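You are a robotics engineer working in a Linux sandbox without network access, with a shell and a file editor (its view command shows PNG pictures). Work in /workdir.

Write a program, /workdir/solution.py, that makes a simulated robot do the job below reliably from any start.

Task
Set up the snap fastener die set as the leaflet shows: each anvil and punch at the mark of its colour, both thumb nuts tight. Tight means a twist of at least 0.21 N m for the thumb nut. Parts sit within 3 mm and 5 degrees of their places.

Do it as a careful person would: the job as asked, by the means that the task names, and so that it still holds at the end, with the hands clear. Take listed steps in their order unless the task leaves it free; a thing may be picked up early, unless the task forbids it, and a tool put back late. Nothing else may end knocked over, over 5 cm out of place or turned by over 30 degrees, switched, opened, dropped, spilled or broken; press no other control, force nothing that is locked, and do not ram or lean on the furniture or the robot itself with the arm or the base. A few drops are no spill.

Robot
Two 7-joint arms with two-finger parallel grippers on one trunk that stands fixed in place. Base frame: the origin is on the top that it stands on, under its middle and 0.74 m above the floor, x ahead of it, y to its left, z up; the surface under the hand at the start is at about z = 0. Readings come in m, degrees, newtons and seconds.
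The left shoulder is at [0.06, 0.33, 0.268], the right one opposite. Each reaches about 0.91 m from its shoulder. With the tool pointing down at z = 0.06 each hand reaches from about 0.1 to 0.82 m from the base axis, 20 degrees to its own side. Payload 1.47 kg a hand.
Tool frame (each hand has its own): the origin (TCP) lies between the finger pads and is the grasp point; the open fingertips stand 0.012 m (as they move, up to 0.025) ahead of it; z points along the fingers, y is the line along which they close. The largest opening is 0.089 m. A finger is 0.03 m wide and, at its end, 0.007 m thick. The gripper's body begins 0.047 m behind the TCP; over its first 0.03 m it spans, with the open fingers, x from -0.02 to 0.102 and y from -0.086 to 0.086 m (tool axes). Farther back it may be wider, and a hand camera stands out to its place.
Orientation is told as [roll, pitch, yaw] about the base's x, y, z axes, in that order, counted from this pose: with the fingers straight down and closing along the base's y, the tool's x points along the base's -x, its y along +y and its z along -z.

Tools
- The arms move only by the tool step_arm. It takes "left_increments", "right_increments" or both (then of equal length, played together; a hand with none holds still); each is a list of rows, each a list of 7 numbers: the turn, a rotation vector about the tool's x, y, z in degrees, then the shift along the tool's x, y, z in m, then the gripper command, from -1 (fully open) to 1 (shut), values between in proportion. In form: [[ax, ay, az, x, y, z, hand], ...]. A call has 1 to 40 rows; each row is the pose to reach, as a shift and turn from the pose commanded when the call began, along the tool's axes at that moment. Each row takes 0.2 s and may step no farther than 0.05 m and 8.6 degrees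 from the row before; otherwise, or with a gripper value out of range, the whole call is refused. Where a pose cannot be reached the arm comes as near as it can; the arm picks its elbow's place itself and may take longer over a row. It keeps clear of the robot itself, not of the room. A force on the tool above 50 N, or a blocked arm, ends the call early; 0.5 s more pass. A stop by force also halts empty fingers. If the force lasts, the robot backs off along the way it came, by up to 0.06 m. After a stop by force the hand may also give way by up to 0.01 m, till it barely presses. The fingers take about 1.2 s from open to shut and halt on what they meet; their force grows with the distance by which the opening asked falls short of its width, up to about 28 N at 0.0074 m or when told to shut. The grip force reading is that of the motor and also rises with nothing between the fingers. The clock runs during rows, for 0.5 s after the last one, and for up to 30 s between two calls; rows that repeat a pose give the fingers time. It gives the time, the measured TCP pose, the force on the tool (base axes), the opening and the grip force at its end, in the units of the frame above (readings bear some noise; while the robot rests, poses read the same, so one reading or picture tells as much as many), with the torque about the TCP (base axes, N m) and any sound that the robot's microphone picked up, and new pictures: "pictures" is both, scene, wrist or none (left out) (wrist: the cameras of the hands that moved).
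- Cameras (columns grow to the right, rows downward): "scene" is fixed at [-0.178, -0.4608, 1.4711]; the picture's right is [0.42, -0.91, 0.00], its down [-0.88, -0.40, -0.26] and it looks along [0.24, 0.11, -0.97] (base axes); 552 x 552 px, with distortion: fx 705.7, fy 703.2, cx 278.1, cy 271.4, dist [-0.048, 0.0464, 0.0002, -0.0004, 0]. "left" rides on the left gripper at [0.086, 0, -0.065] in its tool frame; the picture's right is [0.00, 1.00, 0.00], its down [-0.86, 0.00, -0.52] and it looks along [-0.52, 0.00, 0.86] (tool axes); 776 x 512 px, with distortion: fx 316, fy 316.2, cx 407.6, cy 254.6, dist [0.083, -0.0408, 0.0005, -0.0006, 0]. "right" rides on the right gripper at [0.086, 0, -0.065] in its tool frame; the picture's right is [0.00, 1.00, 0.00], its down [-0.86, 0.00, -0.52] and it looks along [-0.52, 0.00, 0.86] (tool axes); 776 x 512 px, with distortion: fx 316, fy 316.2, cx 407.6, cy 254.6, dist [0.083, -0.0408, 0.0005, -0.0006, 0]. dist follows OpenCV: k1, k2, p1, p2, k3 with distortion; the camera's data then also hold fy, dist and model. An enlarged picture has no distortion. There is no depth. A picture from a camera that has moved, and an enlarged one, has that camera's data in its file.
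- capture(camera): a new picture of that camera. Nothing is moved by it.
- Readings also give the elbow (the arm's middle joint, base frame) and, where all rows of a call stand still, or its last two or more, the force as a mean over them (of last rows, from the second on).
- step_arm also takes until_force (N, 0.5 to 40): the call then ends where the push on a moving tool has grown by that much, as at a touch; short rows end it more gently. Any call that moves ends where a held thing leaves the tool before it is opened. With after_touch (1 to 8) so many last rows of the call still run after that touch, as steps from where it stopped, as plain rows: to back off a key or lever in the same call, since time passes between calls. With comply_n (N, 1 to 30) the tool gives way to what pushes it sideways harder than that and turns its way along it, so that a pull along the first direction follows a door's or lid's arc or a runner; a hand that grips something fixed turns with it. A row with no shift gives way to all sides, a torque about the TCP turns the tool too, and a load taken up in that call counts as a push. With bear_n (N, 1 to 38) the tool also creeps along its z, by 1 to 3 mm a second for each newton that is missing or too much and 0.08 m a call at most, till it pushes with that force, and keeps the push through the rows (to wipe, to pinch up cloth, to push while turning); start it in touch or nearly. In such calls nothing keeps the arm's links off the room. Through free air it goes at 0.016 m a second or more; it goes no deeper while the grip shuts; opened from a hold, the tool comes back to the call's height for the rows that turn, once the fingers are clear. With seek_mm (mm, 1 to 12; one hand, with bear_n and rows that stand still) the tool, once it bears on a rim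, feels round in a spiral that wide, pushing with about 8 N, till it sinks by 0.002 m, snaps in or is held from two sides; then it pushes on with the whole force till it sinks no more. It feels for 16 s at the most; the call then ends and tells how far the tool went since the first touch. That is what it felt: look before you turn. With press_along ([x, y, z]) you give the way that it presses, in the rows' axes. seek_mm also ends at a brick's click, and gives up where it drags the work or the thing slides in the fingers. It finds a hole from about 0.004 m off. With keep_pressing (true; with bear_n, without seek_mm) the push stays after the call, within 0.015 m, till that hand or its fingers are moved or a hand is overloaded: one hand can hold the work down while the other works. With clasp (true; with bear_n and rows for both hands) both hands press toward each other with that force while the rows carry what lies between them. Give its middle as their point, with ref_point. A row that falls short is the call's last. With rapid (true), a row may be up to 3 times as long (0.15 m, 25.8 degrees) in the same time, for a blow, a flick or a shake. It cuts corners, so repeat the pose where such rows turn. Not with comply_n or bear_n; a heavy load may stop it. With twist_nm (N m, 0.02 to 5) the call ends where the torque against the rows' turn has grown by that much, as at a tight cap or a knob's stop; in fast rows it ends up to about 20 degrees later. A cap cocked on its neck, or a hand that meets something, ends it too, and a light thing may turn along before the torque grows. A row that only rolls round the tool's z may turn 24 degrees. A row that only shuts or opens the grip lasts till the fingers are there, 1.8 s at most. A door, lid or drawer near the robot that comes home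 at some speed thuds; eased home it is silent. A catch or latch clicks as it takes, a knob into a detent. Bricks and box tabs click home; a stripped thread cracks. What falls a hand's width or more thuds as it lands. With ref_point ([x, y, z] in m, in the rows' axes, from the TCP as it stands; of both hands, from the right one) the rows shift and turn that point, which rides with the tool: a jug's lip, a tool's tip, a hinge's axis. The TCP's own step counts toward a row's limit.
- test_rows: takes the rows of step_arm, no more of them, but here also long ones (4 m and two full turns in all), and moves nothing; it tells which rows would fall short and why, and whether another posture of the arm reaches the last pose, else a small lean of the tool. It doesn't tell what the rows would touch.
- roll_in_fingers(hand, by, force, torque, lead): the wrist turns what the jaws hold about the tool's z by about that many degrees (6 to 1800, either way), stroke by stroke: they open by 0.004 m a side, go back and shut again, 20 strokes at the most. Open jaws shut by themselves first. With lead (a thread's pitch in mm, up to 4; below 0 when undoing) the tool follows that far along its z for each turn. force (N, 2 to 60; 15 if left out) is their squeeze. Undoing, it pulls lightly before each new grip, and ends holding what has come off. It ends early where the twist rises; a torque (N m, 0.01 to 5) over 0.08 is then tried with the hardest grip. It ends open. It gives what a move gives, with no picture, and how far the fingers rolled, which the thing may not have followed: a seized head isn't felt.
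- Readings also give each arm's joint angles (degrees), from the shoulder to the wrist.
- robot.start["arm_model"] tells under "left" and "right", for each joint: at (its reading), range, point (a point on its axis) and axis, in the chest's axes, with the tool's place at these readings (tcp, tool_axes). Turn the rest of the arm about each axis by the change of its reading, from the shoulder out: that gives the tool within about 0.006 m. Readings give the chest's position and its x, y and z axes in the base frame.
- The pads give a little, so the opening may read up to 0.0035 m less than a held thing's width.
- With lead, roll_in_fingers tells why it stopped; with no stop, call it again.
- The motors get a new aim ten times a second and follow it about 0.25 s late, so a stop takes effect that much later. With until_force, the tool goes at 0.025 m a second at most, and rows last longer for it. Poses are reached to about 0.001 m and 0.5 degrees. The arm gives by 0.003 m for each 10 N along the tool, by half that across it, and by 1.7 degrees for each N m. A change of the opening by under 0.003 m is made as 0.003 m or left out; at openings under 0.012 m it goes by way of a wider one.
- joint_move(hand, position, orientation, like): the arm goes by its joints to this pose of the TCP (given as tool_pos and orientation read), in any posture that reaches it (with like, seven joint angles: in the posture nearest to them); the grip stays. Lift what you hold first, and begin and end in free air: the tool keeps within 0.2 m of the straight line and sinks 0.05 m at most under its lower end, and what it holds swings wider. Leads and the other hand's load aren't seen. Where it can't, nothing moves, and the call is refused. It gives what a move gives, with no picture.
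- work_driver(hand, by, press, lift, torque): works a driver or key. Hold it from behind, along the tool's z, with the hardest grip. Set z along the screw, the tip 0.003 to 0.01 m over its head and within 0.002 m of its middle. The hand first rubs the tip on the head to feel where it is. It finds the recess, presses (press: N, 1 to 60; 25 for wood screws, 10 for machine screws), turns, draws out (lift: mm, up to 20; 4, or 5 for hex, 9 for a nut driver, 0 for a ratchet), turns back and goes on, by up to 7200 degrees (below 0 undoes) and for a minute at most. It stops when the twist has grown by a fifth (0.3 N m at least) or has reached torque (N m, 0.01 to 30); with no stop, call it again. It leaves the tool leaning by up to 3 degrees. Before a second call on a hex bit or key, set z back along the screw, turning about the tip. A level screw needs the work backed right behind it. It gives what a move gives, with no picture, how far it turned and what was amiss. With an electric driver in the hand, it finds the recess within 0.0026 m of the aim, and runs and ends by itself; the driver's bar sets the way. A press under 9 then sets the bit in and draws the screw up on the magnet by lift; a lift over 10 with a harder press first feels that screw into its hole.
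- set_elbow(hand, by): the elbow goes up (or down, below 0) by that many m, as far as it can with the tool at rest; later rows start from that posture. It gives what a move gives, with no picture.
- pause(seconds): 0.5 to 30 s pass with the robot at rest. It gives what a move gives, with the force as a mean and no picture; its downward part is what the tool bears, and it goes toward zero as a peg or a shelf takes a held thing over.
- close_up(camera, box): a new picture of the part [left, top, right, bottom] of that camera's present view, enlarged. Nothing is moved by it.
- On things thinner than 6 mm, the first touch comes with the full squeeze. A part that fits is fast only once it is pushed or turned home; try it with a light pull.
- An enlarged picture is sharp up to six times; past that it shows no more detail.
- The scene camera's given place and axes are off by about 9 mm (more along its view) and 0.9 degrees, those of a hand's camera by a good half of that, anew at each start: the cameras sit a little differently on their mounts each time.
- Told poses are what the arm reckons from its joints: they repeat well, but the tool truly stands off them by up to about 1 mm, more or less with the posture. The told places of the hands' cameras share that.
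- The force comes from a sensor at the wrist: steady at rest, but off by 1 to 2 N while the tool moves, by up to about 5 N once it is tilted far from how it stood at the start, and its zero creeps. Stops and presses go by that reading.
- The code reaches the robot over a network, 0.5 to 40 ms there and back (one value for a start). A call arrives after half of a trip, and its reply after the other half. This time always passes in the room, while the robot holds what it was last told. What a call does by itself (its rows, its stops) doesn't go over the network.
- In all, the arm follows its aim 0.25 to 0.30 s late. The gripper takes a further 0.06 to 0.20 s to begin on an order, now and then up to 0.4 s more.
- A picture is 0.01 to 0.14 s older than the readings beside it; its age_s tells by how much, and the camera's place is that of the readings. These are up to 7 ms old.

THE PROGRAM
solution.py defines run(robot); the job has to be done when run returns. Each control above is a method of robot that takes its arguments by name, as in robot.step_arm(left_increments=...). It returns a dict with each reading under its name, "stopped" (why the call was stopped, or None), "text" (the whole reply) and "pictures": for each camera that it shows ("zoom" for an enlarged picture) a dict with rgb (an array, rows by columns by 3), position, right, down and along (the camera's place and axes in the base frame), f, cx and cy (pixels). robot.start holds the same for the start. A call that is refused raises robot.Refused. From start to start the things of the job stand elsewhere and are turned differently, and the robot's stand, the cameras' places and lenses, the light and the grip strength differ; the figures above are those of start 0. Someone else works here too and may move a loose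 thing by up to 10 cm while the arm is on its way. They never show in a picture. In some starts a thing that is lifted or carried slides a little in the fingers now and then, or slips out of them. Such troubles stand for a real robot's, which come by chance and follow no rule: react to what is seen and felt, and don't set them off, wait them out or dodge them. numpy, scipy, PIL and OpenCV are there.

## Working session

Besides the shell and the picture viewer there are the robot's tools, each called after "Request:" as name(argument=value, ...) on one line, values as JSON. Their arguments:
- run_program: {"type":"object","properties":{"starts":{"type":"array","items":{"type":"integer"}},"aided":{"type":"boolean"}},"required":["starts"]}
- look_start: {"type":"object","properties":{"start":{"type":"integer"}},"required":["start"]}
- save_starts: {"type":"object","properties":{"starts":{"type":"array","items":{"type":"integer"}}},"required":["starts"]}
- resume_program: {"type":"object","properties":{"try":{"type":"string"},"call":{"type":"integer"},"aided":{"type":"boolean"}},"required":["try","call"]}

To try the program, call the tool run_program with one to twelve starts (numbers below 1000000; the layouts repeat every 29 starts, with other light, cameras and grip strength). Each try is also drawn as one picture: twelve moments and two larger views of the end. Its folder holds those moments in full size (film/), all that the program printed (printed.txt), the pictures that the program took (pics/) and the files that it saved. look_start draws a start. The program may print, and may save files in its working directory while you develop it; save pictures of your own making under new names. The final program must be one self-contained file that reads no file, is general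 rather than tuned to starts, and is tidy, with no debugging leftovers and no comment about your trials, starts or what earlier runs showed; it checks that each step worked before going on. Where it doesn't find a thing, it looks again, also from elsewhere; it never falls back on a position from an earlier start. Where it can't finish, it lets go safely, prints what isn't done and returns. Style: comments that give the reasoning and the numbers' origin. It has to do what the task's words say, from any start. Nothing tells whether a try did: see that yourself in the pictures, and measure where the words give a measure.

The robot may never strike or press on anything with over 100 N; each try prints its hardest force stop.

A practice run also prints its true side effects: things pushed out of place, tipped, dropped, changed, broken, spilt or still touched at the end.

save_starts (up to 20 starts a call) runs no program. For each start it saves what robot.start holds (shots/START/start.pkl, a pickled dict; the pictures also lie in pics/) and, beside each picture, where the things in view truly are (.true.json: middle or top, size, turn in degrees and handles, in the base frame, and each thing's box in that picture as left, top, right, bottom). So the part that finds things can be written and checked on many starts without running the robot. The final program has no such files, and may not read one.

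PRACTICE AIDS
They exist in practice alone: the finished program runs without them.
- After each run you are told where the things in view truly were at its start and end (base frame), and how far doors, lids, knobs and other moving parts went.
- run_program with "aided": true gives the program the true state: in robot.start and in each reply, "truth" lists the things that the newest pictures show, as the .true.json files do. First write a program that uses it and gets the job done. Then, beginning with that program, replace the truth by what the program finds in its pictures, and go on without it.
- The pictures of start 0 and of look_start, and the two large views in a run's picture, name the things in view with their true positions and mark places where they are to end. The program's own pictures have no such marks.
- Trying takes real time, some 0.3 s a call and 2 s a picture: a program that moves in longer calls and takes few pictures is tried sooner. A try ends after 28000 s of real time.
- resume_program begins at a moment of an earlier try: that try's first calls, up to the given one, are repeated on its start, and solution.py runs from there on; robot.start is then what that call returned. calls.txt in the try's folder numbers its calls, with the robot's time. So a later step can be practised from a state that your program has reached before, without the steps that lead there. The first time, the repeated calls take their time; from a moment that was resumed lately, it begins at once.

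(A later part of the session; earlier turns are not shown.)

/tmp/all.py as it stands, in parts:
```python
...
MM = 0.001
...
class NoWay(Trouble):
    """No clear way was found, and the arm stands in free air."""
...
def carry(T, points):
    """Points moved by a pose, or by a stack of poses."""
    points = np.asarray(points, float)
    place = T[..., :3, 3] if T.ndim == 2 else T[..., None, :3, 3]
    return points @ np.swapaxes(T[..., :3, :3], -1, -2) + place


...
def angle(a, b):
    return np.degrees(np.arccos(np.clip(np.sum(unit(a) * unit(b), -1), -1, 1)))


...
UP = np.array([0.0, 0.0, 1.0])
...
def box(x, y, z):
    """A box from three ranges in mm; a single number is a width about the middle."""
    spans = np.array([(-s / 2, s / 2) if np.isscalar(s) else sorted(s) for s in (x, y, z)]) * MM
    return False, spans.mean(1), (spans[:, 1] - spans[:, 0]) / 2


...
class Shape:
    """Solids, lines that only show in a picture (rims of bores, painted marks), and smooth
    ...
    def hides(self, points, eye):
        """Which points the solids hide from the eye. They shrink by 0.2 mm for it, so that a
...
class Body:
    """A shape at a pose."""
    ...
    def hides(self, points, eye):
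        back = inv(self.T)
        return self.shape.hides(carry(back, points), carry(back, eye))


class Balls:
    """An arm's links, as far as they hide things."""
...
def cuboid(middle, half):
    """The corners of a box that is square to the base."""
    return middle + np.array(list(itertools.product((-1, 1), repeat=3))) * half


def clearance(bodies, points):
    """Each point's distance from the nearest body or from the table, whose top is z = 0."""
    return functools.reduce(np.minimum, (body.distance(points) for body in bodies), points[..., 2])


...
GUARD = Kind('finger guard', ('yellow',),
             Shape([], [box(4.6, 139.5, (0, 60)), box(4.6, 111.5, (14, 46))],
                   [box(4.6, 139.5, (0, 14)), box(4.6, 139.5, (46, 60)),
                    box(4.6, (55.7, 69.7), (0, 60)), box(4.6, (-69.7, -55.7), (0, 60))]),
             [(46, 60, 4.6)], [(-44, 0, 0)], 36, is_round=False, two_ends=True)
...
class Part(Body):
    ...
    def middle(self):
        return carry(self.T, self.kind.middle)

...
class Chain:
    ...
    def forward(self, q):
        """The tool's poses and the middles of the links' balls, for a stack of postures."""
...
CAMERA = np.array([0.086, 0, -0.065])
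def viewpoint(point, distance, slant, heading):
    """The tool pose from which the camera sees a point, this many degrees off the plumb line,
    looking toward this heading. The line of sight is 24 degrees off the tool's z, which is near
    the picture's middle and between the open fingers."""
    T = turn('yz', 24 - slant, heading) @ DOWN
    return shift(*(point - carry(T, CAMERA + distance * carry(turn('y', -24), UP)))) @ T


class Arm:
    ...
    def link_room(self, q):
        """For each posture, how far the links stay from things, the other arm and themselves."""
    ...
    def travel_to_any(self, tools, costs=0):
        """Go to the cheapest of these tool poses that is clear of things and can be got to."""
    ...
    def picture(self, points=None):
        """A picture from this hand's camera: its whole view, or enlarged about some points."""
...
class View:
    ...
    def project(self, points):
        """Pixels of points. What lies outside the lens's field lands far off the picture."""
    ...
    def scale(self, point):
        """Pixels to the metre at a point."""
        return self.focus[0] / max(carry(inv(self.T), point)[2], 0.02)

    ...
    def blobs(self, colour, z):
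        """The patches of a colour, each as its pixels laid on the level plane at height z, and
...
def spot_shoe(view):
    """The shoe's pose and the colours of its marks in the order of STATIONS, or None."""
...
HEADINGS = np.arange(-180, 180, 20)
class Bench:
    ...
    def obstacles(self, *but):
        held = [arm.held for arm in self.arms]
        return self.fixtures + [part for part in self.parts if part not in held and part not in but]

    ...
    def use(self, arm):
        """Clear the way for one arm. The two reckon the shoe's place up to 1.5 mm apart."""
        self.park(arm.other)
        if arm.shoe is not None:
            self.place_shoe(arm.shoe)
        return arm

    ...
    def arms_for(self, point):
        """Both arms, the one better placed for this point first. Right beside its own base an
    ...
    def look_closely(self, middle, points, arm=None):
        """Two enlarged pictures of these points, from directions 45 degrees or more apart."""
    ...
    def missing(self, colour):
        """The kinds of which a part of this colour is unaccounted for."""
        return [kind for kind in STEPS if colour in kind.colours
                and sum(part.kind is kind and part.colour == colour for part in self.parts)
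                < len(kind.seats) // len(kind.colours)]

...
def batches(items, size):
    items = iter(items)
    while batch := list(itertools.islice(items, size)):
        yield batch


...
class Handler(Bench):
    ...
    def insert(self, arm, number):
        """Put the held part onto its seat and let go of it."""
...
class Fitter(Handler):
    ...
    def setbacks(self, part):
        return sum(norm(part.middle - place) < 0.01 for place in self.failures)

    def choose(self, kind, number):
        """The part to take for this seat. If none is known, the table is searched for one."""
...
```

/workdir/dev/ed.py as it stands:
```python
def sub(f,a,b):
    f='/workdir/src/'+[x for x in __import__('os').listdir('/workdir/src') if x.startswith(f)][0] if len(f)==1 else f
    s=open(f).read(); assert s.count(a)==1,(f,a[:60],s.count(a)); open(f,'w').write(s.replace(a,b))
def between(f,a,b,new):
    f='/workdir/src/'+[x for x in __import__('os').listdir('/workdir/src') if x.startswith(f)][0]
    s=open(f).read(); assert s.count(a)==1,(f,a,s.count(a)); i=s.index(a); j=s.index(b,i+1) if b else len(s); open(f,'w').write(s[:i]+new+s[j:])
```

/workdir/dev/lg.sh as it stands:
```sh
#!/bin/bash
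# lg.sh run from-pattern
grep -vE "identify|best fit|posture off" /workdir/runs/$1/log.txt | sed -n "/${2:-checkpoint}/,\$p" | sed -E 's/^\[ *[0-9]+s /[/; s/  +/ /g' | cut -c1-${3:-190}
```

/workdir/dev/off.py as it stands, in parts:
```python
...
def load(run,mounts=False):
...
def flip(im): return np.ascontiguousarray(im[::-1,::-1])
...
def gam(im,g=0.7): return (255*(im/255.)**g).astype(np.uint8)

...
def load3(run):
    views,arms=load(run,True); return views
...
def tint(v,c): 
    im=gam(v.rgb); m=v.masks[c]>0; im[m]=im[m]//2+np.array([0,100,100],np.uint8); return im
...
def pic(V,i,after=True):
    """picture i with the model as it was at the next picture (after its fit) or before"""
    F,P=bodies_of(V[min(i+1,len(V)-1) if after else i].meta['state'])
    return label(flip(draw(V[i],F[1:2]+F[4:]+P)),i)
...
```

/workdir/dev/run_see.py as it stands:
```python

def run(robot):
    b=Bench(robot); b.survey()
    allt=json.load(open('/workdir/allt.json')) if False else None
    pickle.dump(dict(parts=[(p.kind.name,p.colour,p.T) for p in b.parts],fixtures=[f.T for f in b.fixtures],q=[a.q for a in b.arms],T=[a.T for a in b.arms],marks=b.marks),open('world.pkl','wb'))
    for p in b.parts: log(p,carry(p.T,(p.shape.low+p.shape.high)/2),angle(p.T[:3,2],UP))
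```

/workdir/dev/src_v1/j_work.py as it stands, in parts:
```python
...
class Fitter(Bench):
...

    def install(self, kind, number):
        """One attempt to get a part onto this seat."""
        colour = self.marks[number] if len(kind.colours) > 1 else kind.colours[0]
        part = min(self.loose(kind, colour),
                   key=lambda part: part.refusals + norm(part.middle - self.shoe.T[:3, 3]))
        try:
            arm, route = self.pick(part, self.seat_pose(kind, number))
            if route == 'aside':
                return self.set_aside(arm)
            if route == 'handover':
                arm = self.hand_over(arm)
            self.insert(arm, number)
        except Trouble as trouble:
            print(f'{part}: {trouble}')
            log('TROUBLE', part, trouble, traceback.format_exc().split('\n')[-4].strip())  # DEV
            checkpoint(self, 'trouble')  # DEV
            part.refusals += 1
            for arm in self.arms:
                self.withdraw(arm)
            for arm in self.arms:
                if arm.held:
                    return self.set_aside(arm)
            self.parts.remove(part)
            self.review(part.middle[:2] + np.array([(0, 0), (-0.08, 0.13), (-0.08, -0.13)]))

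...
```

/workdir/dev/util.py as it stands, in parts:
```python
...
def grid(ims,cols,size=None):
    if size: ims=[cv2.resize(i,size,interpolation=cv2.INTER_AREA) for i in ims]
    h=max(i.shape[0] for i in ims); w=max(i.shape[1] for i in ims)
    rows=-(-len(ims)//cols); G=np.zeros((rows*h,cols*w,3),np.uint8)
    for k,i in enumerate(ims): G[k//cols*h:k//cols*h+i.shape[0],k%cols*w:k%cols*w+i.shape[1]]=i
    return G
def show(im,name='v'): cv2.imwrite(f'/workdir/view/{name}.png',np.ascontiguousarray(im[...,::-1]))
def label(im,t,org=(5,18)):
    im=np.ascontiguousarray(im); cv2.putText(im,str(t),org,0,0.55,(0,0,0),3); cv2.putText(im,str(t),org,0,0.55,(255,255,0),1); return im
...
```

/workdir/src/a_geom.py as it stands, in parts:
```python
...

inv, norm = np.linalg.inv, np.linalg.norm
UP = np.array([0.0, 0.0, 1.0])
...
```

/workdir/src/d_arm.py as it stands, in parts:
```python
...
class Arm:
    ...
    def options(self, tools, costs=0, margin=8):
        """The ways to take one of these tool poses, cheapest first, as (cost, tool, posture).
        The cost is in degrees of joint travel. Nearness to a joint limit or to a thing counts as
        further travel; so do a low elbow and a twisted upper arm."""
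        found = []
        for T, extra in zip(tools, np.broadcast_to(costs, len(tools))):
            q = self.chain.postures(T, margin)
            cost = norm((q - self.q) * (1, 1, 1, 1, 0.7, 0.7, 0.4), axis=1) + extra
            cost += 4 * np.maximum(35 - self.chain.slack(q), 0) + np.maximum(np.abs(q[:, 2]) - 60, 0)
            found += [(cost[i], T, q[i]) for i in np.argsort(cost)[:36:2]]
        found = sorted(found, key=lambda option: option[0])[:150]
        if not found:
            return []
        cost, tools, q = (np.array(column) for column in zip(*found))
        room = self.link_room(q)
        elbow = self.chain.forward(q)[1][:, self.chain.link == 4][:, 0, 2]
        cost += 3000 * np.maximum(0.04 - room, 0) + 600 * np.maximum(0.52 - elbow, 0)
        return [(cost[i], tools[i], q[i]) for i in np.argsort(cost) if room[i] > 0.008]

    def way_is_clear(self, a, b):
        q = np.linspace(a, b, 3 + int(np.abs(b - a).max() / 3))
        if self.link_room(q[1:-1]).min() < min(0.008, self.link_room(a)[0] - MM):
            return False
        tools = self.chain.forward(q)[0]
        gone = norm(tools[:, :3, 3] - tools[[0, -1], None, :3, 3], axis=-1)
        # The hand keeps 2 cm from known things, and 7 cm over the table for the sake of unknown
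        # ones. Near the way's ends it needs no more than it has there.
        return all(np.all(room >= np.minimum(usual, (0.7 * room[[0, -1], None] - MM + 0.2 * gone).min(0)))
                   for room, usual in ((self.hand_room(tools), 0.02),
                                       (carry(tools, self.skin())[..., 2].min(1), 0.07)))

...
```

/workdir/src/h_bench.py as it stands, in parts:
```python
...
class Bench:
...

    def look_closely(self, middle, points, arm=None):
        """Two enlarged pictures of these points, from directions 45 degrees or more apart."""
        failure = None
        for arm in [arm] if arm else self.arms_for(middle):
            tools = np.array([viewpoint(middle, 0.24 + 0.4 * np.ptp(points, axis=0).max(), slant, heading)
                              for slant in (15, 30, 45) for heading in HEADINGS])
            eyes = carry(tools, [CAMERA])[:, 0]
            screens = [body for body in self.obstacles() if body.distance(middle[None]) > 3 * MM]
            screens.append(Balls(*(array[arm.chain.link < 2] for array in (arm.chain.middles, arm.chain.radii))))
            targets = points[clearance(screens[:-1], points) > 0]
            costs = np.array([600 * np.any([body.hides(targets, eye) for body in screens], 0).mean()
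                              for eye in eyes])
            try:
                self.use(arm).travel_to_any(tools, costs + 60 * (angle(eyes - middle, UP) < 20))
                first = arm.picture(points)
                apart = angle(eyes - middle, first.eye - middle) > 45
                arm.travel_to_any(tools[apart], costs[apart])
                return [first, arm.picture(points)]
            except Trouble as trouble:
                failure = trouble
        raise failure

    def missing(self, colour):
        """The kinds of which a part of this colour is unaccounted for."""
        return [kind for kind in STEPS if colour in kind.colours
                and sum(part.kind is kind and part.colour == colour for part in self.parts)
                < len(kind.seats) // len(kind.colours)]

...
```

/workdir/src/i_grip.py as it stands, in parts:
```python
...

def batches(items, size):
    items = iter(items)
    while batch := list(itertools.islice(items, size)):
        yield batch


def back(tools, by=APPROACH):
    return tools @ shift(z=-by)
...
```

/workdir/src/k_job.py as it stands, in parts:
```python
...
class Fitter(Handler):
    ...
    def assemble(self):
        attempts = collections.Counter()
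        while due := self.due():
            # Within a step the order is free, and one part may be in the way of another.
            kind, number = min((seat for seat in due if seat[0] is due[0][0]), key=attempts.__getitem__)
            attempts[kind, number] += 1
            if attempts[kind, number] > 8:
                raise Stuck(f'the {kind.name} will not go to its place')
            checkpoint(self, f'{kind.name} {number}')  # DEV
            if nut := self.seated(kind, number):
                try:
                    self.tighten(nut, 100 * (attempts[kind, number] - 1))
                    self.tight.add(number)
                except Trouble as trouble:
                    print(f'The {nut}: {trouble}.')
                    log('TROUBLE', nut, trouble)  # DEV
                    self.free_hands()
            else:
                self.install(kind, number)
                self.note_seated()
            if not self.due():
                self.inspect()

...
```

Request:
run_program(starts=[2,19], aided=true)

```text
start 2: the program ran to its end; ended at 254 s after 134 calls; force stops 0; side effects: none; picture: runs/019_start2/film.png
truly, at the start (base frame, m): anvil middle [0.304, 0.276, 0.013], turned 102.0 degrees; punch middle [0.339, 0.217, 0.01], turned 71.0 degrees; urethane spring middle [0.389, 0.028, 0.01], turned -7.0 degrees; anvil middle [0.14, 0.2, 0.013], turned -105.0 degrees; punch middle [0.335, 0.36, 0.038], turned -90.0 degrees; urethane spring middle [0.448, -0.181, 0.01], turned -140.0 degrees; anvil middle [0.079, 0.216, 0.013], turned -79.0 degrees; punch middle [0.36, 0.281, 0.034], turned -34.0 degrees; urethane spring middle [0.405, -0.034, 0.01], turned 175.0 degrees; cloth fence middle [0.147, 0.049, 0.008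], turned 124.0 degrees; guide plate middle [0.378, -0.437, 0.01], turned 165.0 degrees; pillar spacer middle [0.407, 0.115, 0.02], turned -161.0 degrees; pillar spacer middle [0.124, -0.057, 0.02], turned 150.0 degrees; finger guard middle [0.425, 0.39, 0.035], turned -90.0 degrees; thumb nut middle [0.265, -0.277, 0.009], turned 17.0 degrees; thumb nut middle [0.356, -0.265, 0.009], turned 134.0 degrees
truly, at the end (base frame, m): anvil middle [0.304, 0.276, 0.013], turned 102.0 degrees; punch middle [0.339, 0.217, 0.01], turned 71.0 degrees; urethane spring middle [0.389, 0.028, 0.01], turned -7.0 degrees; anvil middle [0.14, 0.2, 0.013], turned -105.0 degrees; punch middle [0.335, 0.36, 0.038], turned -90.0 degrees; urethane spring middle [0.448, -0.181, 0.01], turned -140.0 degrees; anvil middle [0.079, 0.216, 0.013], turned -79.0 degrees; punch middle [0.36, 0.281, 0.034], turned -34.0 degrees; urethane spring middle [0.405, -0.034, 0.01], turned 175.0 degrees; cloth fence middle [0.147, 0.049, 0.008], turned 124.0 degrees; guide plate middle [0.378, -0.437, 0.01], turned 165.0 degrees; pillar spacer middle [0.407, 0.115, 0.02], turned -161.0 degrees; pillar spacer middle [0.124, -0.057, 0.02], turned 150.0 degrees; finger guard middle [0.425, 0.39, 0.035], turned -90.0 degrees; thumb nut middle [0.265, -0.277, 0.009], turned 17.0 degrees; thumb nut middle [0.356, -0.265, 0.009], turned 134.0 degrees

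start 19: the program ran to its end; ended at 206 s after 118 calls; force stops 0; side effects: none; picture: runs/019_start19/film.png
truly, at the start (base frame, m): anvil middle [0.188, 0.104, 0.013], turned 91.0 degrees; punch middle [0.244, 0.09, 0.034], turned 73.0 degrees; urethane spring middle [0.143, -0.134, 0.01], turned -85.0 degrees; anvil middle [0.074, 0.08, 0.013], turned -174.0 degrees; punch middle [0.275, 0.313, 0.01], turned 138.0 degrees; urethane spring middle [0.346, -0.374, 0.01], turned 8.0 degrees; anvil middle [0.043, 0.15, 0.013], turned -70.0 degrees; punch middle [0.335, 0.21, 0.038], turned -90.0 degrees; urethane spring middle [0.538, -0.367, 0.01], turned -44.0 degrees; cloth fence middle [0.576, 0.245, 0.008], turned 118.0 degrees; guide plate middle [0.429, -0.09, 0.01], turned -68.0 degrees; pillar spacer middle [0.288, -0.334, 0.02], turned 99.0 degrees; pillar spacer middle [0.226, -0.259, 0.02], turned -136.0 degrees; finger guard middle [0.425, 0.29, 0.035], turned -90.0 degrees; thumb nut middle [0.203, -0.315, 0.009], turned -77.0 degrees; thumb nut middle [0.42, -0.529, 0.009], turned 118.0 degrees
truly, at the end (base frame, m): anvil middle [0.188, 0.104, 0.013], turned 91.0 degrees; punch middle [0.244, 0.09, 0.034], turned 73.0 degrees; urethane spring middle [0.143, -0.134, 0.01], turned -85.0 degrees; anvil middle [0.074, 0.08, 0.013], turned -174.0 degrees; punch middle [0.275, 0.313, 0.01], turned 138.0 degrees; urethane spring middle [0.346, -0.374, 0.01], turned 8.0 degrees; anvil middle [0.043, 0.15, 0.013], turned -70.0 degrees; punch middle [0.335, 0.21, 0.038], turned -90.0 degrees; urethane spring middle [0.538, -0.367, 0.01], turned -44.0 degrees; cloth fence middle [0.576, 0.245, 0.008], turned 118.0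 degrees; guide plate middle [0.429, -0.09, 0.01], turned -68.0 degrees; pillar spacer middle [0.288, -0.334, 0.02], turned 99.0 degrees; pillar spacer middle [0.226, -0.259, 0.02], turned -136.0 degrees; finger guard middle [0.425, 0.29, 0.035], turned -90.0 degrees; thumb nut middle [0.203, -0.315, 0.009], turned -77.0 degrees; thumb nut middle [0.42, -0.529, 0.009], turned 118.0 degrees
```

```bash
cd /workdir; dev/lg.sh 019_start2 "left shoe" 150 | grep -vE "^.*examine (orange|yellow|black)" | tail -32; dev/lg.sh 019_start19 "left shoe" 150 | tail -17; ls runs/019_start2/pics | wc -l
```

```text
[c12 #5] left shoe [0.3 0.04 0.02] misfit 0.00044029397028876385 ['green', 'blue', 'red']
[c33 #13] right shoe [0.3 0.04 0.02] misfit 0.0005610635255942978 ['green', 'blue', 'red']
[c93 #39] examine blue [0.14 0.2 0.02] [array([0.14, 0.2 , 0.02])] blue anvil
[c97 #41] examine red [0.36 0.21 0.02] [array([0.36, 0.21, 0.02])] red punch
[c110 #45] examine red [0.3 0.28 0.02] [array([0.3 , 0.27, 0.01])] red anvil
[c114 #47] examine green [0.36 0.28 0.06] [array([0.36, 0.28, 0.06])] green punch
[c118 #49] examine blue [0.34 0.36 0.06] [array([0.33, 0.36, 0.06])] blue punch
[c130 #52] examine green [ 0.66 -0.65 0.01] [] None
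[c134 #53] yellow finger guard [0.43 0.39 0.04] 0.43000060940360696
[c134 #53] white guide plate [ 0.38 -0.44 0.01] 0.0
[c134 #53] white cloth fence [0.15 0.05 0.01] 0.0
[c134 #53] yellow thumb nut [ 0.27 -0.28 0.01] 0.0
[c134 #53] yellow thumb nut [ 0.36 -0.26 0.01] 0.0
[c134 #53] orange urethane spring [ 0.45 -0.18 0.01] 0.0
[c134 #53] black pillar spacer [ 0.12 -0.06 0.02] 0.0
[c134 #53] orange urethane spring [ 0.41 -0.03 0.01] 0.0
[c134 #53] orange urethane spring [0.39 0.03 0.01] 0.0
[c134 #53] black pillar spacer [0.41 0.11 0.02] 0.0
[c134 #53] blue anvil [0.14 0.2 0.01] 0.0
[c134 #53] red punch [0.34 0.22 0.01] 79.97206174603978
[c134 #53] red anvil [0.3 0.27 0.01] 35.78220287439524
[c134 #53] green punch [0.36 0.28 0.03] 0.0
[c134 #53] blue punch [0.33 0.36 0.04] 0.0
[c118 #49] examine yellow [ 0.42 -0.53 0.01] [array([ 0.42, -0.53, 0.01])] yellow thumb nut
[c118 #49] yellow finger guard [0.43 0.29 0.03] 0.4953310140891137
[c118 #49] white guide plate [ 0.43 -0.09 0.01] 0.0
[c118 #49] white cloth fence [0.58 0.25 0.01] 0.0
[c118 #49] blue punch [0.28 0.31 0.01] 80.90911835948887
[c118 #49] green punch [0.34 0.21 0.04] 0.0
[c118 #49] green anvil [0.04 0.15 0.01] 0.0
[c118 #49] red anvil [0.19 0.1 0.01] 0.0
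[c118 #49] red punch [0.24 0.09 0.03] 180.0
[c118 #49] blue anvil [0.07 0.08 0.01] 0.0
[c118 #49] orange urethane spring [ 0.14 -0.13 0.01] 0.0
[c118 #49] black pillar spacer [ 0.23 -0.26 0.02] 0.0
[c118 #49] yellow thumb nut [ 0.2 -0.32 0.01] 0.0
[c118 #49] black pillar spacer [ 0.29 -0.33 0.02] 0.0
[c118 #49] orange urethane spring [ 0.54 -0.37 0.01] 0.0
[c118 #49] orange urethane spring [ 0.35 -0.37 0.01] 0.0
[c118 #49] yellow thumb nut [ 0.42 -0.53 0.01] 0.0
112
```

```bash
cd /workdir/dev; cat > t40.py <<'E'
from off import *
V=load3('019_start2'); p=np.array([[0.079,0.216,0.019]])
ims=[]
for i in (0,7,8,13):
    v=V[i]; u=v.project(p)[0].astype(int); c=cv2.copyMakeBorder(gam(v.rgb),60,60,60,60,0)[u[1]:u[1]+120,u[0]:u[0]+120].copy()
    m=cv2.copyMakeBorder(tint(v,'green'),60,60,60,60,0)[u[1]:u[1]+120,u[0]:u[0]+120].copy()
    ims+=[label(cv2.resize(c,(240,240)),i),cv2.resize(m,(240,240))]
    print(i,[(pts.mean(0),round(a*1e6)) for pts,a in v.blobs('green',0.012)], v.rgb[u[1],u[0]],v.arm.white)
show(np.vstack([grid(ims,4),grid([pic(V,43),pic(V,44)],2,(480,317))]))
E
python3 t40.py; grep -B1 "examine red" ../runs/019_start2/log.txt | cut -c1-220
```

```text
0 [(array([0.08, 0.22, 0.01]), 377), (array([0.08, 0.22, 0.01]), 8), (array([ 0.27, -0.01,  0.01]), 432), (array([0.38, 0.32, 0.01]), 758), (array([ 0.66, -0.65,  0.01]), 1142), (array([ 0.61, -0.09,  0.01]), 119)] [104 120 103] [131. 124. 106.]
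7 [(array([0.08, 0.21, 0.01]), 336), (array([0.08, 0.21, 0.01]), 10), (array([ 0.27, -0.01,  0.01]), 357), (array([0.39, 0.27, 0.01]), 678)] [59 72 57] [131. 124. 106.]
8 [(array([0.08, 0.22, 0.01]), 387), (array([0.08, 0.22, 0.01]), 7), (array([ 0.27, -0.01,  0.01]), 429), (array([0.38, 0.31, 0.01]), 755), (array([ 0.61, -0.09,  0.01]), 101), (array([ 0.67, -0.63,  0.01]), 273)] [67 75 61] [164. 151. 127.]
13 [(array([0.08, 0.22, 0.01]), 396), (array([0.08, 0.23, 0.01]), 6), (array([ 0.27, -0.  ,  0.01]), 354), (array([0.39, 0.34, 0.01]), 517), (array([ 0.56, -0.23,  0.01]), 75), (array([ 0.58, -0.24,  0.01]), 101), (array([ 0.62, -0.06,  0.01]), 113), (array([ 0.65, -0.68,  0.01]), 1641)] [36 62 38] [164. 151. 127.]
[ 169s c97 #41]    identify red [('punch', 0.81, 80), ('punch', 0.55, 82), ('anvil', 0.44, 84), ('punch', 0.42, 164), ('anvil', 0.4, 72), ('anvil', 0.4, 48)]
[ 169s c97 #41] examine red [0.36 0.21 0.02] [array([0.36, 0.21, 0.02])] red punch
[ 190s c110 #45]    identify red [('anvil', 0.61, 36), ('anvil', 0.6, 21), ('anvil', 0.59, 8), ('anvil', 0.56, 19), ('anvil', 0.56, 24), ('anvil', 0.51, 32)]
[ 190s c110 #45] examine red [0.3  0.28 0.02] [array([0.3 , 0.27, 0.01])] red anvilTraceback (most recent call last):
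  File "/workdir/dev/t40.py", line 9, in <module>
    show(np.vstack([grid(ims,4),grid([pic(V,43),pic(V,44)],2,(480,317))]))
                                      ~~~^^^^^^
  File "/workdir/dev/off.py", line 69, in pic
    F,P=bodies_of(V[min(i+1,len(V)-1) if after else i].meta['state'])
        ~~~~~~~~~^^^^^^^^^^^^^^^^^^^^^^^^^^^^^^^^^^^^^^^^^^^^^^^^^^^^
  File "/workdir/dev/off.py", line 65, in bodies_of
    for n,c,T,seat in s['parts']: P.append(Part(K[n],c,T)); P[-1].seat=seat
                      ~^^^^^^^^^
TypeError: 'NoneType' object is not subscriptable
```

View /workdir/view/v.png

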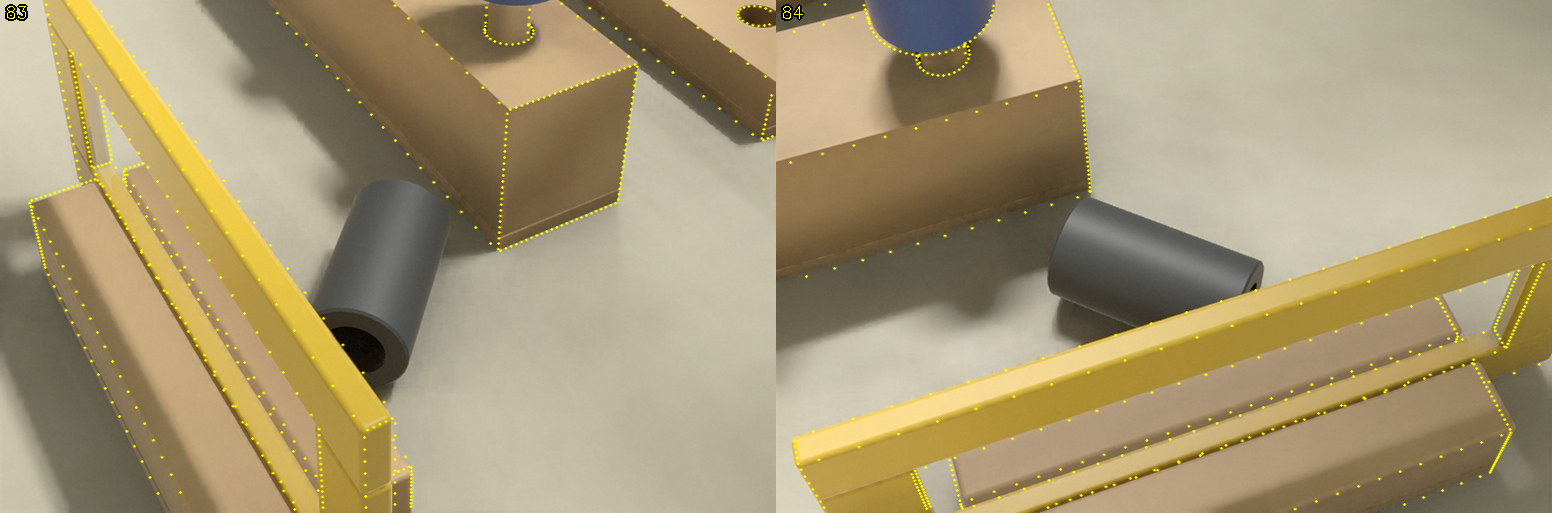

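```bash
cd /workdir/dev; sed -i 's/    b=Bench(robot); b.survey()/    b=Fitter(robot); _B.append(b); pickle.dump({k:v for k,v in robot.start.items() if k not in("pictures","truth")},open("start.pkl","wb")); b.survey(); checkpoint(b,"seen")/' run_see.py; sed -n '98,134p' ../runs/019_start2/replies.txt | cut -c1-120 | awk '{print $1,$2,$3,$4,$5,$6}' | tr '\n' ';'; cat > t40.py <<'E'
from off import *
V=load3('019_start2')
for i in range(41,53): print(i,V[i].arm.name,V[i].tag,V[i].eye)
show(grid([label(flip(gam(V[i].rgb)),i) for i in (41,42,43,44,49,50)],3,(517,341)))
E
python3 t40.py
```

```text
98 left joint_move [[0.1477, 0.1576, 0.1849],;99 left close_up [None, None, None,;100 left joint_move [[0.3037, 0.3405, 0.2779],;101 left joint_move [[0.1589, 0.6204, 0.33],;102 right joint_move [[0.45, -0.2646, 0.2964],;103 right joint_move [[0.1487, 0.1569, 0.1849],;104 right close_up [None, None, None,;105 right joint_move [[0.4426, -0.2554, 0.3127],;106 right joint_move [[0.1609, -0.6196, 0.3304],;107 left joint_move [[0.3454, 0.3452, 0.1738],;108 left close_up [None, None, None,;109 left joint_move [[0.3807, 0.2486, 0.1741],;110 left close_up [None, None, None,;111 left joint_move [[0.4029, 0.2653, 0.2409],;112 left close_up [None, None, None,;113 left joint_move [[0.4062, 0.36, 0.2234],;114 left close_up [None, None, None,;115 left joint_move [[0.3815, 0.4401, 0.2266],;116 left close_up [None, None, None,;117 left joint_move [[0.3796, 0.3443, 0.246],;118 left close_up [None, None, None,;119 left joint_move [[0.162, 0.6198, 0.3298],;120 right joint_move [[0.3777, -0.6364, 0.3083],;121 right joint_move [[0.5473, -0.6628, 0.1797],;122 right close_up [None, None, None,;123 right joint_move [[0.3764, -0.6394, 0.3042],;124 right joint_move [[0.1593, -0.6203, 0.3294],;125 right joint_move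 [[0.3864, -0.6698, 0.3321],;126 right joint_move [[0.6238, -0.582, 0.1654],;127 right close_up [None, None, None,;128 right joint_move [[0.4972, -0.7509, 0.2271],;129 right joint_move [[0.5875, -0.68, 0.1663],;130 right close_up [None, None, None,;131 right joint_move [[0.5949, -0.6582, 0.1663],;132 right close_up [None, None, None,;133 right joint_move [[0.3888, -0.6519, 0.3245],;134 right joint_move [[0.1605, -0.6195, 0.3298],;41 left zoom [0.23 0.09 0.21]
42 right zoom [0.23 0.1  0.22]
43 left zoom [0.4  0.43 0.2 ]
44 left zoom [0.48 0.21 0.2 ]
45 left zoom [0.49 0.23 0.29]
46 left zoom [0.46 0.45 0.25]
47 left zoom [0.43 0.53 0.25]
48 left zoom [0.47 0.31 0.3 ]
49 right zoom [ 0.45 -0.67  0.21]
50 right zoom [ 0.57 -0.5   0.2 ]
51 right zoom [ 0.49 -0.72  0.2 ]
52 right zoom [ 0.5 -0.7  0.2]
```

View /workdir/view/v.png

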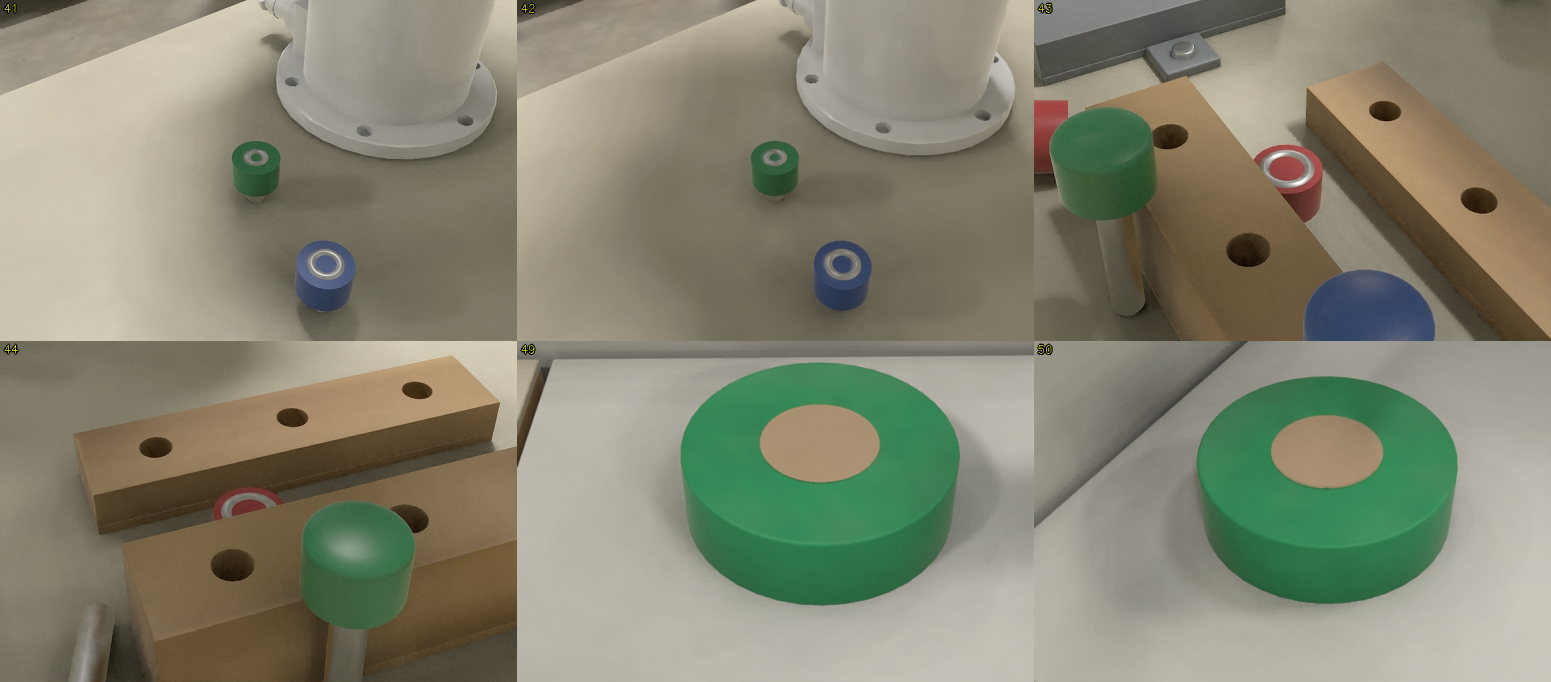

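```bash
cd /workdir; cat > /tmp/e.py <<'E'
import sys; sys.path.insert(0,'/workdir/dev')
from ed import *
between('h','    def look_closely(','    def missing(',
'''    def look_closely(self, middle, points):
        """Enlarged pictures of these points: two, from 45 degrees apart, as far as that can be had.
        What hides the middle counts most, and chance keeps a second look from repeating the first."""
        screens = [body for body in self.obstacles() if body.distance(middle[None]) > 3 * MM]
        targets = [some[clearance(screens, some) > 0] for some in (points, cuboid(middle, 8 * MM))]
        screens += [Balls(*(array[arm.chain.link < 2] for array in (arm.chain.middles, arm.chain.radii)))
                    for arm in self.arms]
        tools = np.array([viewpoint(middle, distance + 0.4 * np.ptp(points, axis=0).max(), slant, heading)
                          for distance, slant in ((0.24, 5), (0.24, 18), (0.24, 30), (0.24, 45), (0.32, 25), (0.32, 55))
                          for heading in HEADINGS])
        eyes = carry(tools, [CAMERA])[:, 0]
        costs = self.chance.uniform(0, 40, len(tools)) + 500 * norm(eyes - middle, axis=1)
        for some, weight in zip(targets, (300, 900)):
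            costs += [weight * np.any([body.hides(some, eye) for body in screens], 0).sum() / max(len(some), 1)
                      for eye in eyes]
        views = []
        for arm in self.arms_for(middle):
            with contextlib.suppress(Trouble):
                while len(views) < 2:
                    apart = angle(eyes - middle, views[0].eye - middle if views else UP)
                    extra = 12 * np.maximum(45 - apart, 0) if views else 60 * (apart < 20)
                    suits = apart > 15 * len(views)
                    self.use(arm).travel_to_any(tools[suits], (costs + extra)[suits])
                    views.append(arm.picture(points))
        if not views:
            raise NoWay('no hand can get a view of it')
        return views

''')
between('d','        found = sorted(found, key=lambda option: option[0])[:150]','    def way_is_clear',
'''        good = []
        for batch in batches(sorted(found, key=lambda option: option[0]), 150):
            cost, tools, q = (np.array(column) for column in zip(*batch))
            room = self.link_room(q)
            elbow = self.chain.forward(q)[1][:, self.chain.link == 4][:, 0, 2]
            cost += 3000 * np.maximum(0.04 - room, 0) + 600 * np.maximum(0.52 - elbow, 0)
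            good += [(cost[i], tools[i], q[i]) for i in np.nonzero(room > 0.008)[0]]
            if len(good) > 60:
                break
        return sorted(good, key=lambda option: option[0])

''')
sub('i','''def batches(items, size):
    items = iter(items)
    while batch := list(itertools.islice(items, size)):
        yield batch


''','')
sub('a','''inv, norm = np.linalg.inv''','''def batches(items, size):
    items = iter(items)
    while batch := list(itertools.islice(items, size)):
        yield batch


inv, norm = np.linalg.inv''')
sub('k','''    def install(self, kind, number):
        """One attempt to get a part onto this seat. What has fallen onto the shoe goes first."""
        part, seat = self.choose(kind, number), self.shoe.T @ kind.seats[number]
        over_shoe = Body(Shape([box(120, 260, (0, 100))]), self.shoe.T)
        strays = [other for other in self.parts
                  if other.seat is None and other is not part and over_shoe.distance(other.middle) < 0]
''','''    def hindrances(self, part):
        """The loose parts that are set aside before this one is taken: what has fallen onto the
        shoe and, once the part has proved hard to get at, what leaves no room for a finger."""
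        loose = [other for other in self.parts if other.seat is None and other is not part]
        over_shoe = Body(Shape([box(120, 260, (0, 100))]), self.shoe.T)
        beside = [other for other in loose if other.kind is not GUARD and self.setbacks(other) < 2
                  and other.distance(part.points).min() < 0.02 * min(self.setbacks(part), 2)]
        return ([other for other in loose if over_shoe.distance(other.middle) < 0]
                + sorted(beside, key=lambda other: other.distance(part.points).min()))

    def install(self, kind, number):
        """One attempt to get a part onto this seat, or to clear the way for that."""
        part, seat = self.choose(kind, number), self.shoe.T @ kind.seats[number]
        strays = self.hindrances(part)
''')
sub('k','attempts[kind, number] > 8','attempts[kind, number] > 12')
E
python3 /tmp/e.py; dev/lg.sh 018_start3 "checkpoint.*guard 0" 210 | head -30; dev/lg.sh 016_start9 "checkpoint.*guard 0" 210 | head -12; dev/lg.sh 017_start1 "checkpoint.*guard 0" 210 | head -12
```

```text
[c670 #145] == checkpoint 670 finger guard 0
[c674 #145] pick yellow finger guard left direct cost 22 slant 0 width 5 gap 0.007 lean 0 [(93, 'left'), (234, 'right')]
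[c676 #146] hover yellow finger guard score 0.92 TRUE-EST [ 0.2 0.5 -0.2] tilt 0 vs 1 moved [ 0.31 -0.48 0.02] turned [ 0.18 -0.96 0.48]
[c684 #146] insert yellow finger guard left cost 5 drop 0.0 lean 0
[c685 #147] held yellow finger guard score 0.77 0.77 TRUE-EST [-0.5 -0.3 -0.9] tilt 1 vs 1 change [ 0.17 -0.45 -0.11 -0.29 -0.23 -0.12]
[c688 #148] held yellow finger guard score 0.78 0.78 TRUE-EST [ 0.2 -0.4 -0.9] tilt 0 vs 0 change [ 0.08 0.01 0.02 -0.03 0.14 -0.12]
[c688 #148] shoe 0.93 [ 0. 0. -0.02 0.13 -0.05 0.03]
[c690 #148] down: height 11.0 drop 0.0 off [-0.34 -0.32] force [0.4 1. 2. ] [-0.16 0.02 0.05]
[c691 #148] seek: height 10.3 off [ 0.86 -1.32] force [ 0.3 11.1 8.4] [-0.28 0. 0.21]
[c695 #149] seated yellow finger guard 0.74 [-0.39 -0.7 -0.24 0.08 -0.03 2.09] False
[c699 #151] == checkpoint 699 finger guard 0
[c701 #151] pick yellow finger guard left direct cost 26 slant 0 width 5 gap 0.007 lean 1 [(107, 'left'), (141, 'right')]
[c703 #152] hover yellow finger guard score 0.8 TRUE-EST [-0.1 -0.6 -3.1] tilt 0 vs 0 moved [0.07 0.3 0.02] turned [ 0.71 -0.62 -0.13]
[c708 #152] insert yellow finger guard left cost 5 drop 0.0 lean 0
[c709 #153] held yellow finger guard score 0.76 0.76 TRUE-EST [-0.1 0.4 -2.7] tilt 0 vs 0 change [ 0.09 0.03 0.01 0.08 -0.27 0.12]
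[c712 #154] far 0.68 [-0.04 -0.27 0.09 0.33 0.03 -1.17]
[c712 #154] held yellow finger guard score 0.65 0.65 TRUE-EST [ 0.1 0.4 -3.1] tilt 0 vs 0 change [ 0.01 -0.11 0.07 0.1 0.13 0.11]
[c712 #154] shoe 0.91 [ 0. 0. -0. 0.1 -0.13 -0.05]
[c714 #154] down: height 13.0 drop 0.0 off [ 0.19 -1.05] force [-0.2 1.1 2.8] [-0.21 0. 0. ]
[c715 #154] seek: height 12.1 off [ 0.59 -0.95] force [0.1 1.4 2.4] [-0.18 -0.02 -0.34]
[c719 #155] seated yellow finger guard 0.74 [ 0.19 -0.76 0.22 0.44 0.34 1.99] True
[c727 #157] END []
[c575 #125] == checkpoint 575 finger guard 0
[c578 #125] pick yellow finger guard left direct cost 22 slant 0 width 5 gap 0.007 lean 0
[c580 #126] hover yellow finger guard score 0.99 TRUE-EST [ 0.9 -0. -0.6] tilt 0 vs 1 moved [-0.14 -0.67 0.22] turned [ 0.47 -0.37 -0.01]
[c587 #126] insert yellow finger guard left cost 5 drop 0.0 lean 0
[c588 #127] held yellow finger guard score 0.92 0.92 TRUE-EST [-0.1 -0.6 -0.7] tilt 1 vs 1 change [-0.13 -0.47 -0.22 0.09 0.07 0.21]
[c591 #128] held yellow finger guard score 0.74 0.74 TRUE-EST [-0. 1. -2.3] tilt 0 vs 2 change [-0.23 1.67 -0.06 0.76 0.04 -1.98]
[c591 #128] shoe 0.88 [ 0. 0. -0.01 0.03 0.14 -0. ]
[c593 #128] down: height 35.5 drop 0.0 off [ 0.5 -0.18] force [ 0.7 0.2 -0.1] [-0.07 0.13 -0.03]
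[c594 #128] seek: height 18.5 off [ 0. -5.18] force [0.7 0.3 0.4] [-0.05 0.11 -0.01]
[c596 #128] insert yellow finger guard left cost 80 drop 5.4 lean 1
[c597 #129] far 0.91 [ 0.04 -7.53 -0.12 -1.28 -0.06 0.34]
[c597 #129] held yellow finger guard score 0.55 0.91 TRUE-EST [ 0.5 -1. -0.5] tilt 8 vs 8 change [ 0.04 -7.53 -0.12 -1.28 -0.06 0.34]
[c657 #56] == checkpoint 657 finger guard 0
[c661 #56] pick yellow finger guard left direct cost 22 slant 0 width 5 gap 0.007 lean 0 [(98, 'left'), (187, 'right')]
[c663 #57] hover yellow finger guard score 1.0 TRUE-EST [-0.2 0.7 -0. ] tilt 0 vs 0 moved [ 0.14 -0.04 -0.13] turned [0.03 0.05 0.1 ]
[c671 #57] insert yellow finger guard left cost 5 drop 0.0 lean 0
[c672 #58] held yellow finger guard score 0.85 0.85 TRUE-EST [ 0.5 0.4 -0.5] tilt 0 vs 1 change [-0.17 0.41 -0.16 -0.1 0.4 -0.25]
[c675 #59] held yellow finger guard score 0.77 0.77 TRUE-EST [ 0.1 0.7 -0.2] tilt 0 vs 0 change [ 0.09 0.17 0.09 0.05 -0.27 -0.16]
[c675 #59] shoe 0.96 [-0. 0. -0.02 -0.05 -0.04 -0.02]
[c677 #59] down: height 10.6 drop 0.0 off [ 0.02 -0.41] force [-0.3 -0.1 -0.4] [-0.08 0.01 0.02]
[c678 #59] seek: height 9.9 off [-1.18 0.29] force [-0.2 -0.1 0.3] [-0.06 0. -0.01]
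[c682 #60] seated yellow finger guard 0.88 [ 0.67 0.61 0.02 -0.84 0.2 1.26] True
[c692 #62] END []
```

```bash
cd /workdir; ls start0 start0/pics; python3 - <<'E'
import json,glob
d=json.load(open('shots/0/pics/000_scene.true.json'))
print(type(d), list(d.keys()) if isinstance(d,dict) else len(d))
for k in (d if isinstance(d,dict) else []):
    if k!='things': print(k,str(d[k])[:1500])
E
ls runs/018_start3 runs/017_start1 | head -40 | tr '\n' ' '
```

```text
start0:
pics

start0/pics:
000_left.json
000_left.png
000_right.json
000_right.png
000_scene.json
000_scene.png
<class 'dict'> ['time_s', 'things']
time_s 0.0
runs/017_start1: calls.txt ck361.pkl ck368.pkl ck384.pkl ck406.pkl ck430.pkl ck450.pkl ck471.pkl ck485.pkl ck499.pkl ck524.pkl ck549.pkl ck574.pkl ck594.pkl ck615.pkl ck657.pkl film.png log.txt printed.txt replies.txt solution.py start.pkl views.pkl  runs/018_start3: calls.txt ck130.pkl ck141.pkl ck154.pkl ck176.pkl ck222.pkl ck233.pkl ck260.pkl ck271.pkl ck283.pkl ck333.pkl ck352.pkl ck372.pkl ck396.pkl 
```

View /workdir/start0/pics/000_left.png

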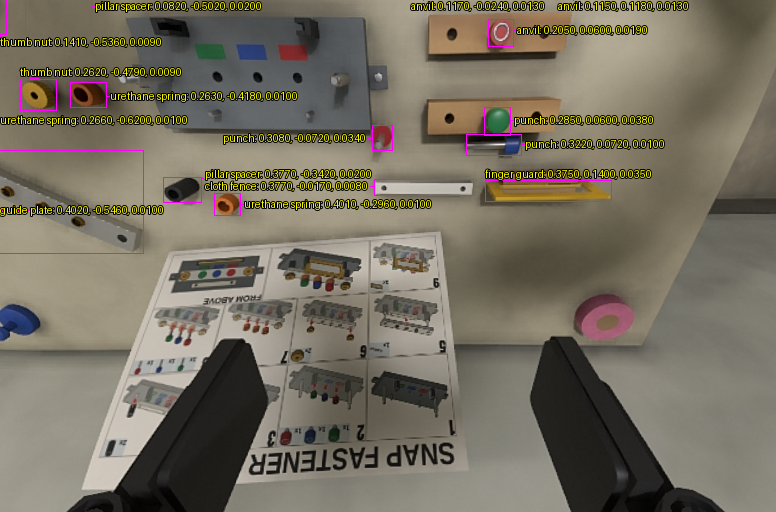

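```bash
cd /workdir/dev; cat > t41.py <<'E'
from off import *
V=load3('019_start19')
ims=[]
for v in V[1:5]+V[9:13]:
    f=spot_shoe(v)
    if not f: continue
    S=f[0]; e=carry(inv(S),v.eye)
    for s in (-1,1):
        if e[1]*s<0.0:
            p=carry(S,np.array([[-44,s*66,15]])*MM); u=v.project(p)[0].astype(int); r=int(0.03*v.scale(p[0]))
            im=gam(v.rgb,0.45)
            for z,c in ((0,(255,0,0)),(10,(0,255,0))):
                for q in v.project(carry(S,np.array([[x,s*62.2,z] for x in (-50.9,-37.2)])*MM)): cv2.circle(im,tuple(int(a) for a in np.round(q)),1,c,-1)
            c=cv2.copyMakeBorder(im,r,r,r,r,0)[u[1]:u[1]+2*r,u[0]:u[0]+2*r]
            ims.append(label(cv2.resize(c,(330,330),interpolation=cv2.INTER_CUBIC),np.round(e*1e3)))
show(grid(ims[:8],4))
E
python3 t41.py
```

```text
(no output)
```

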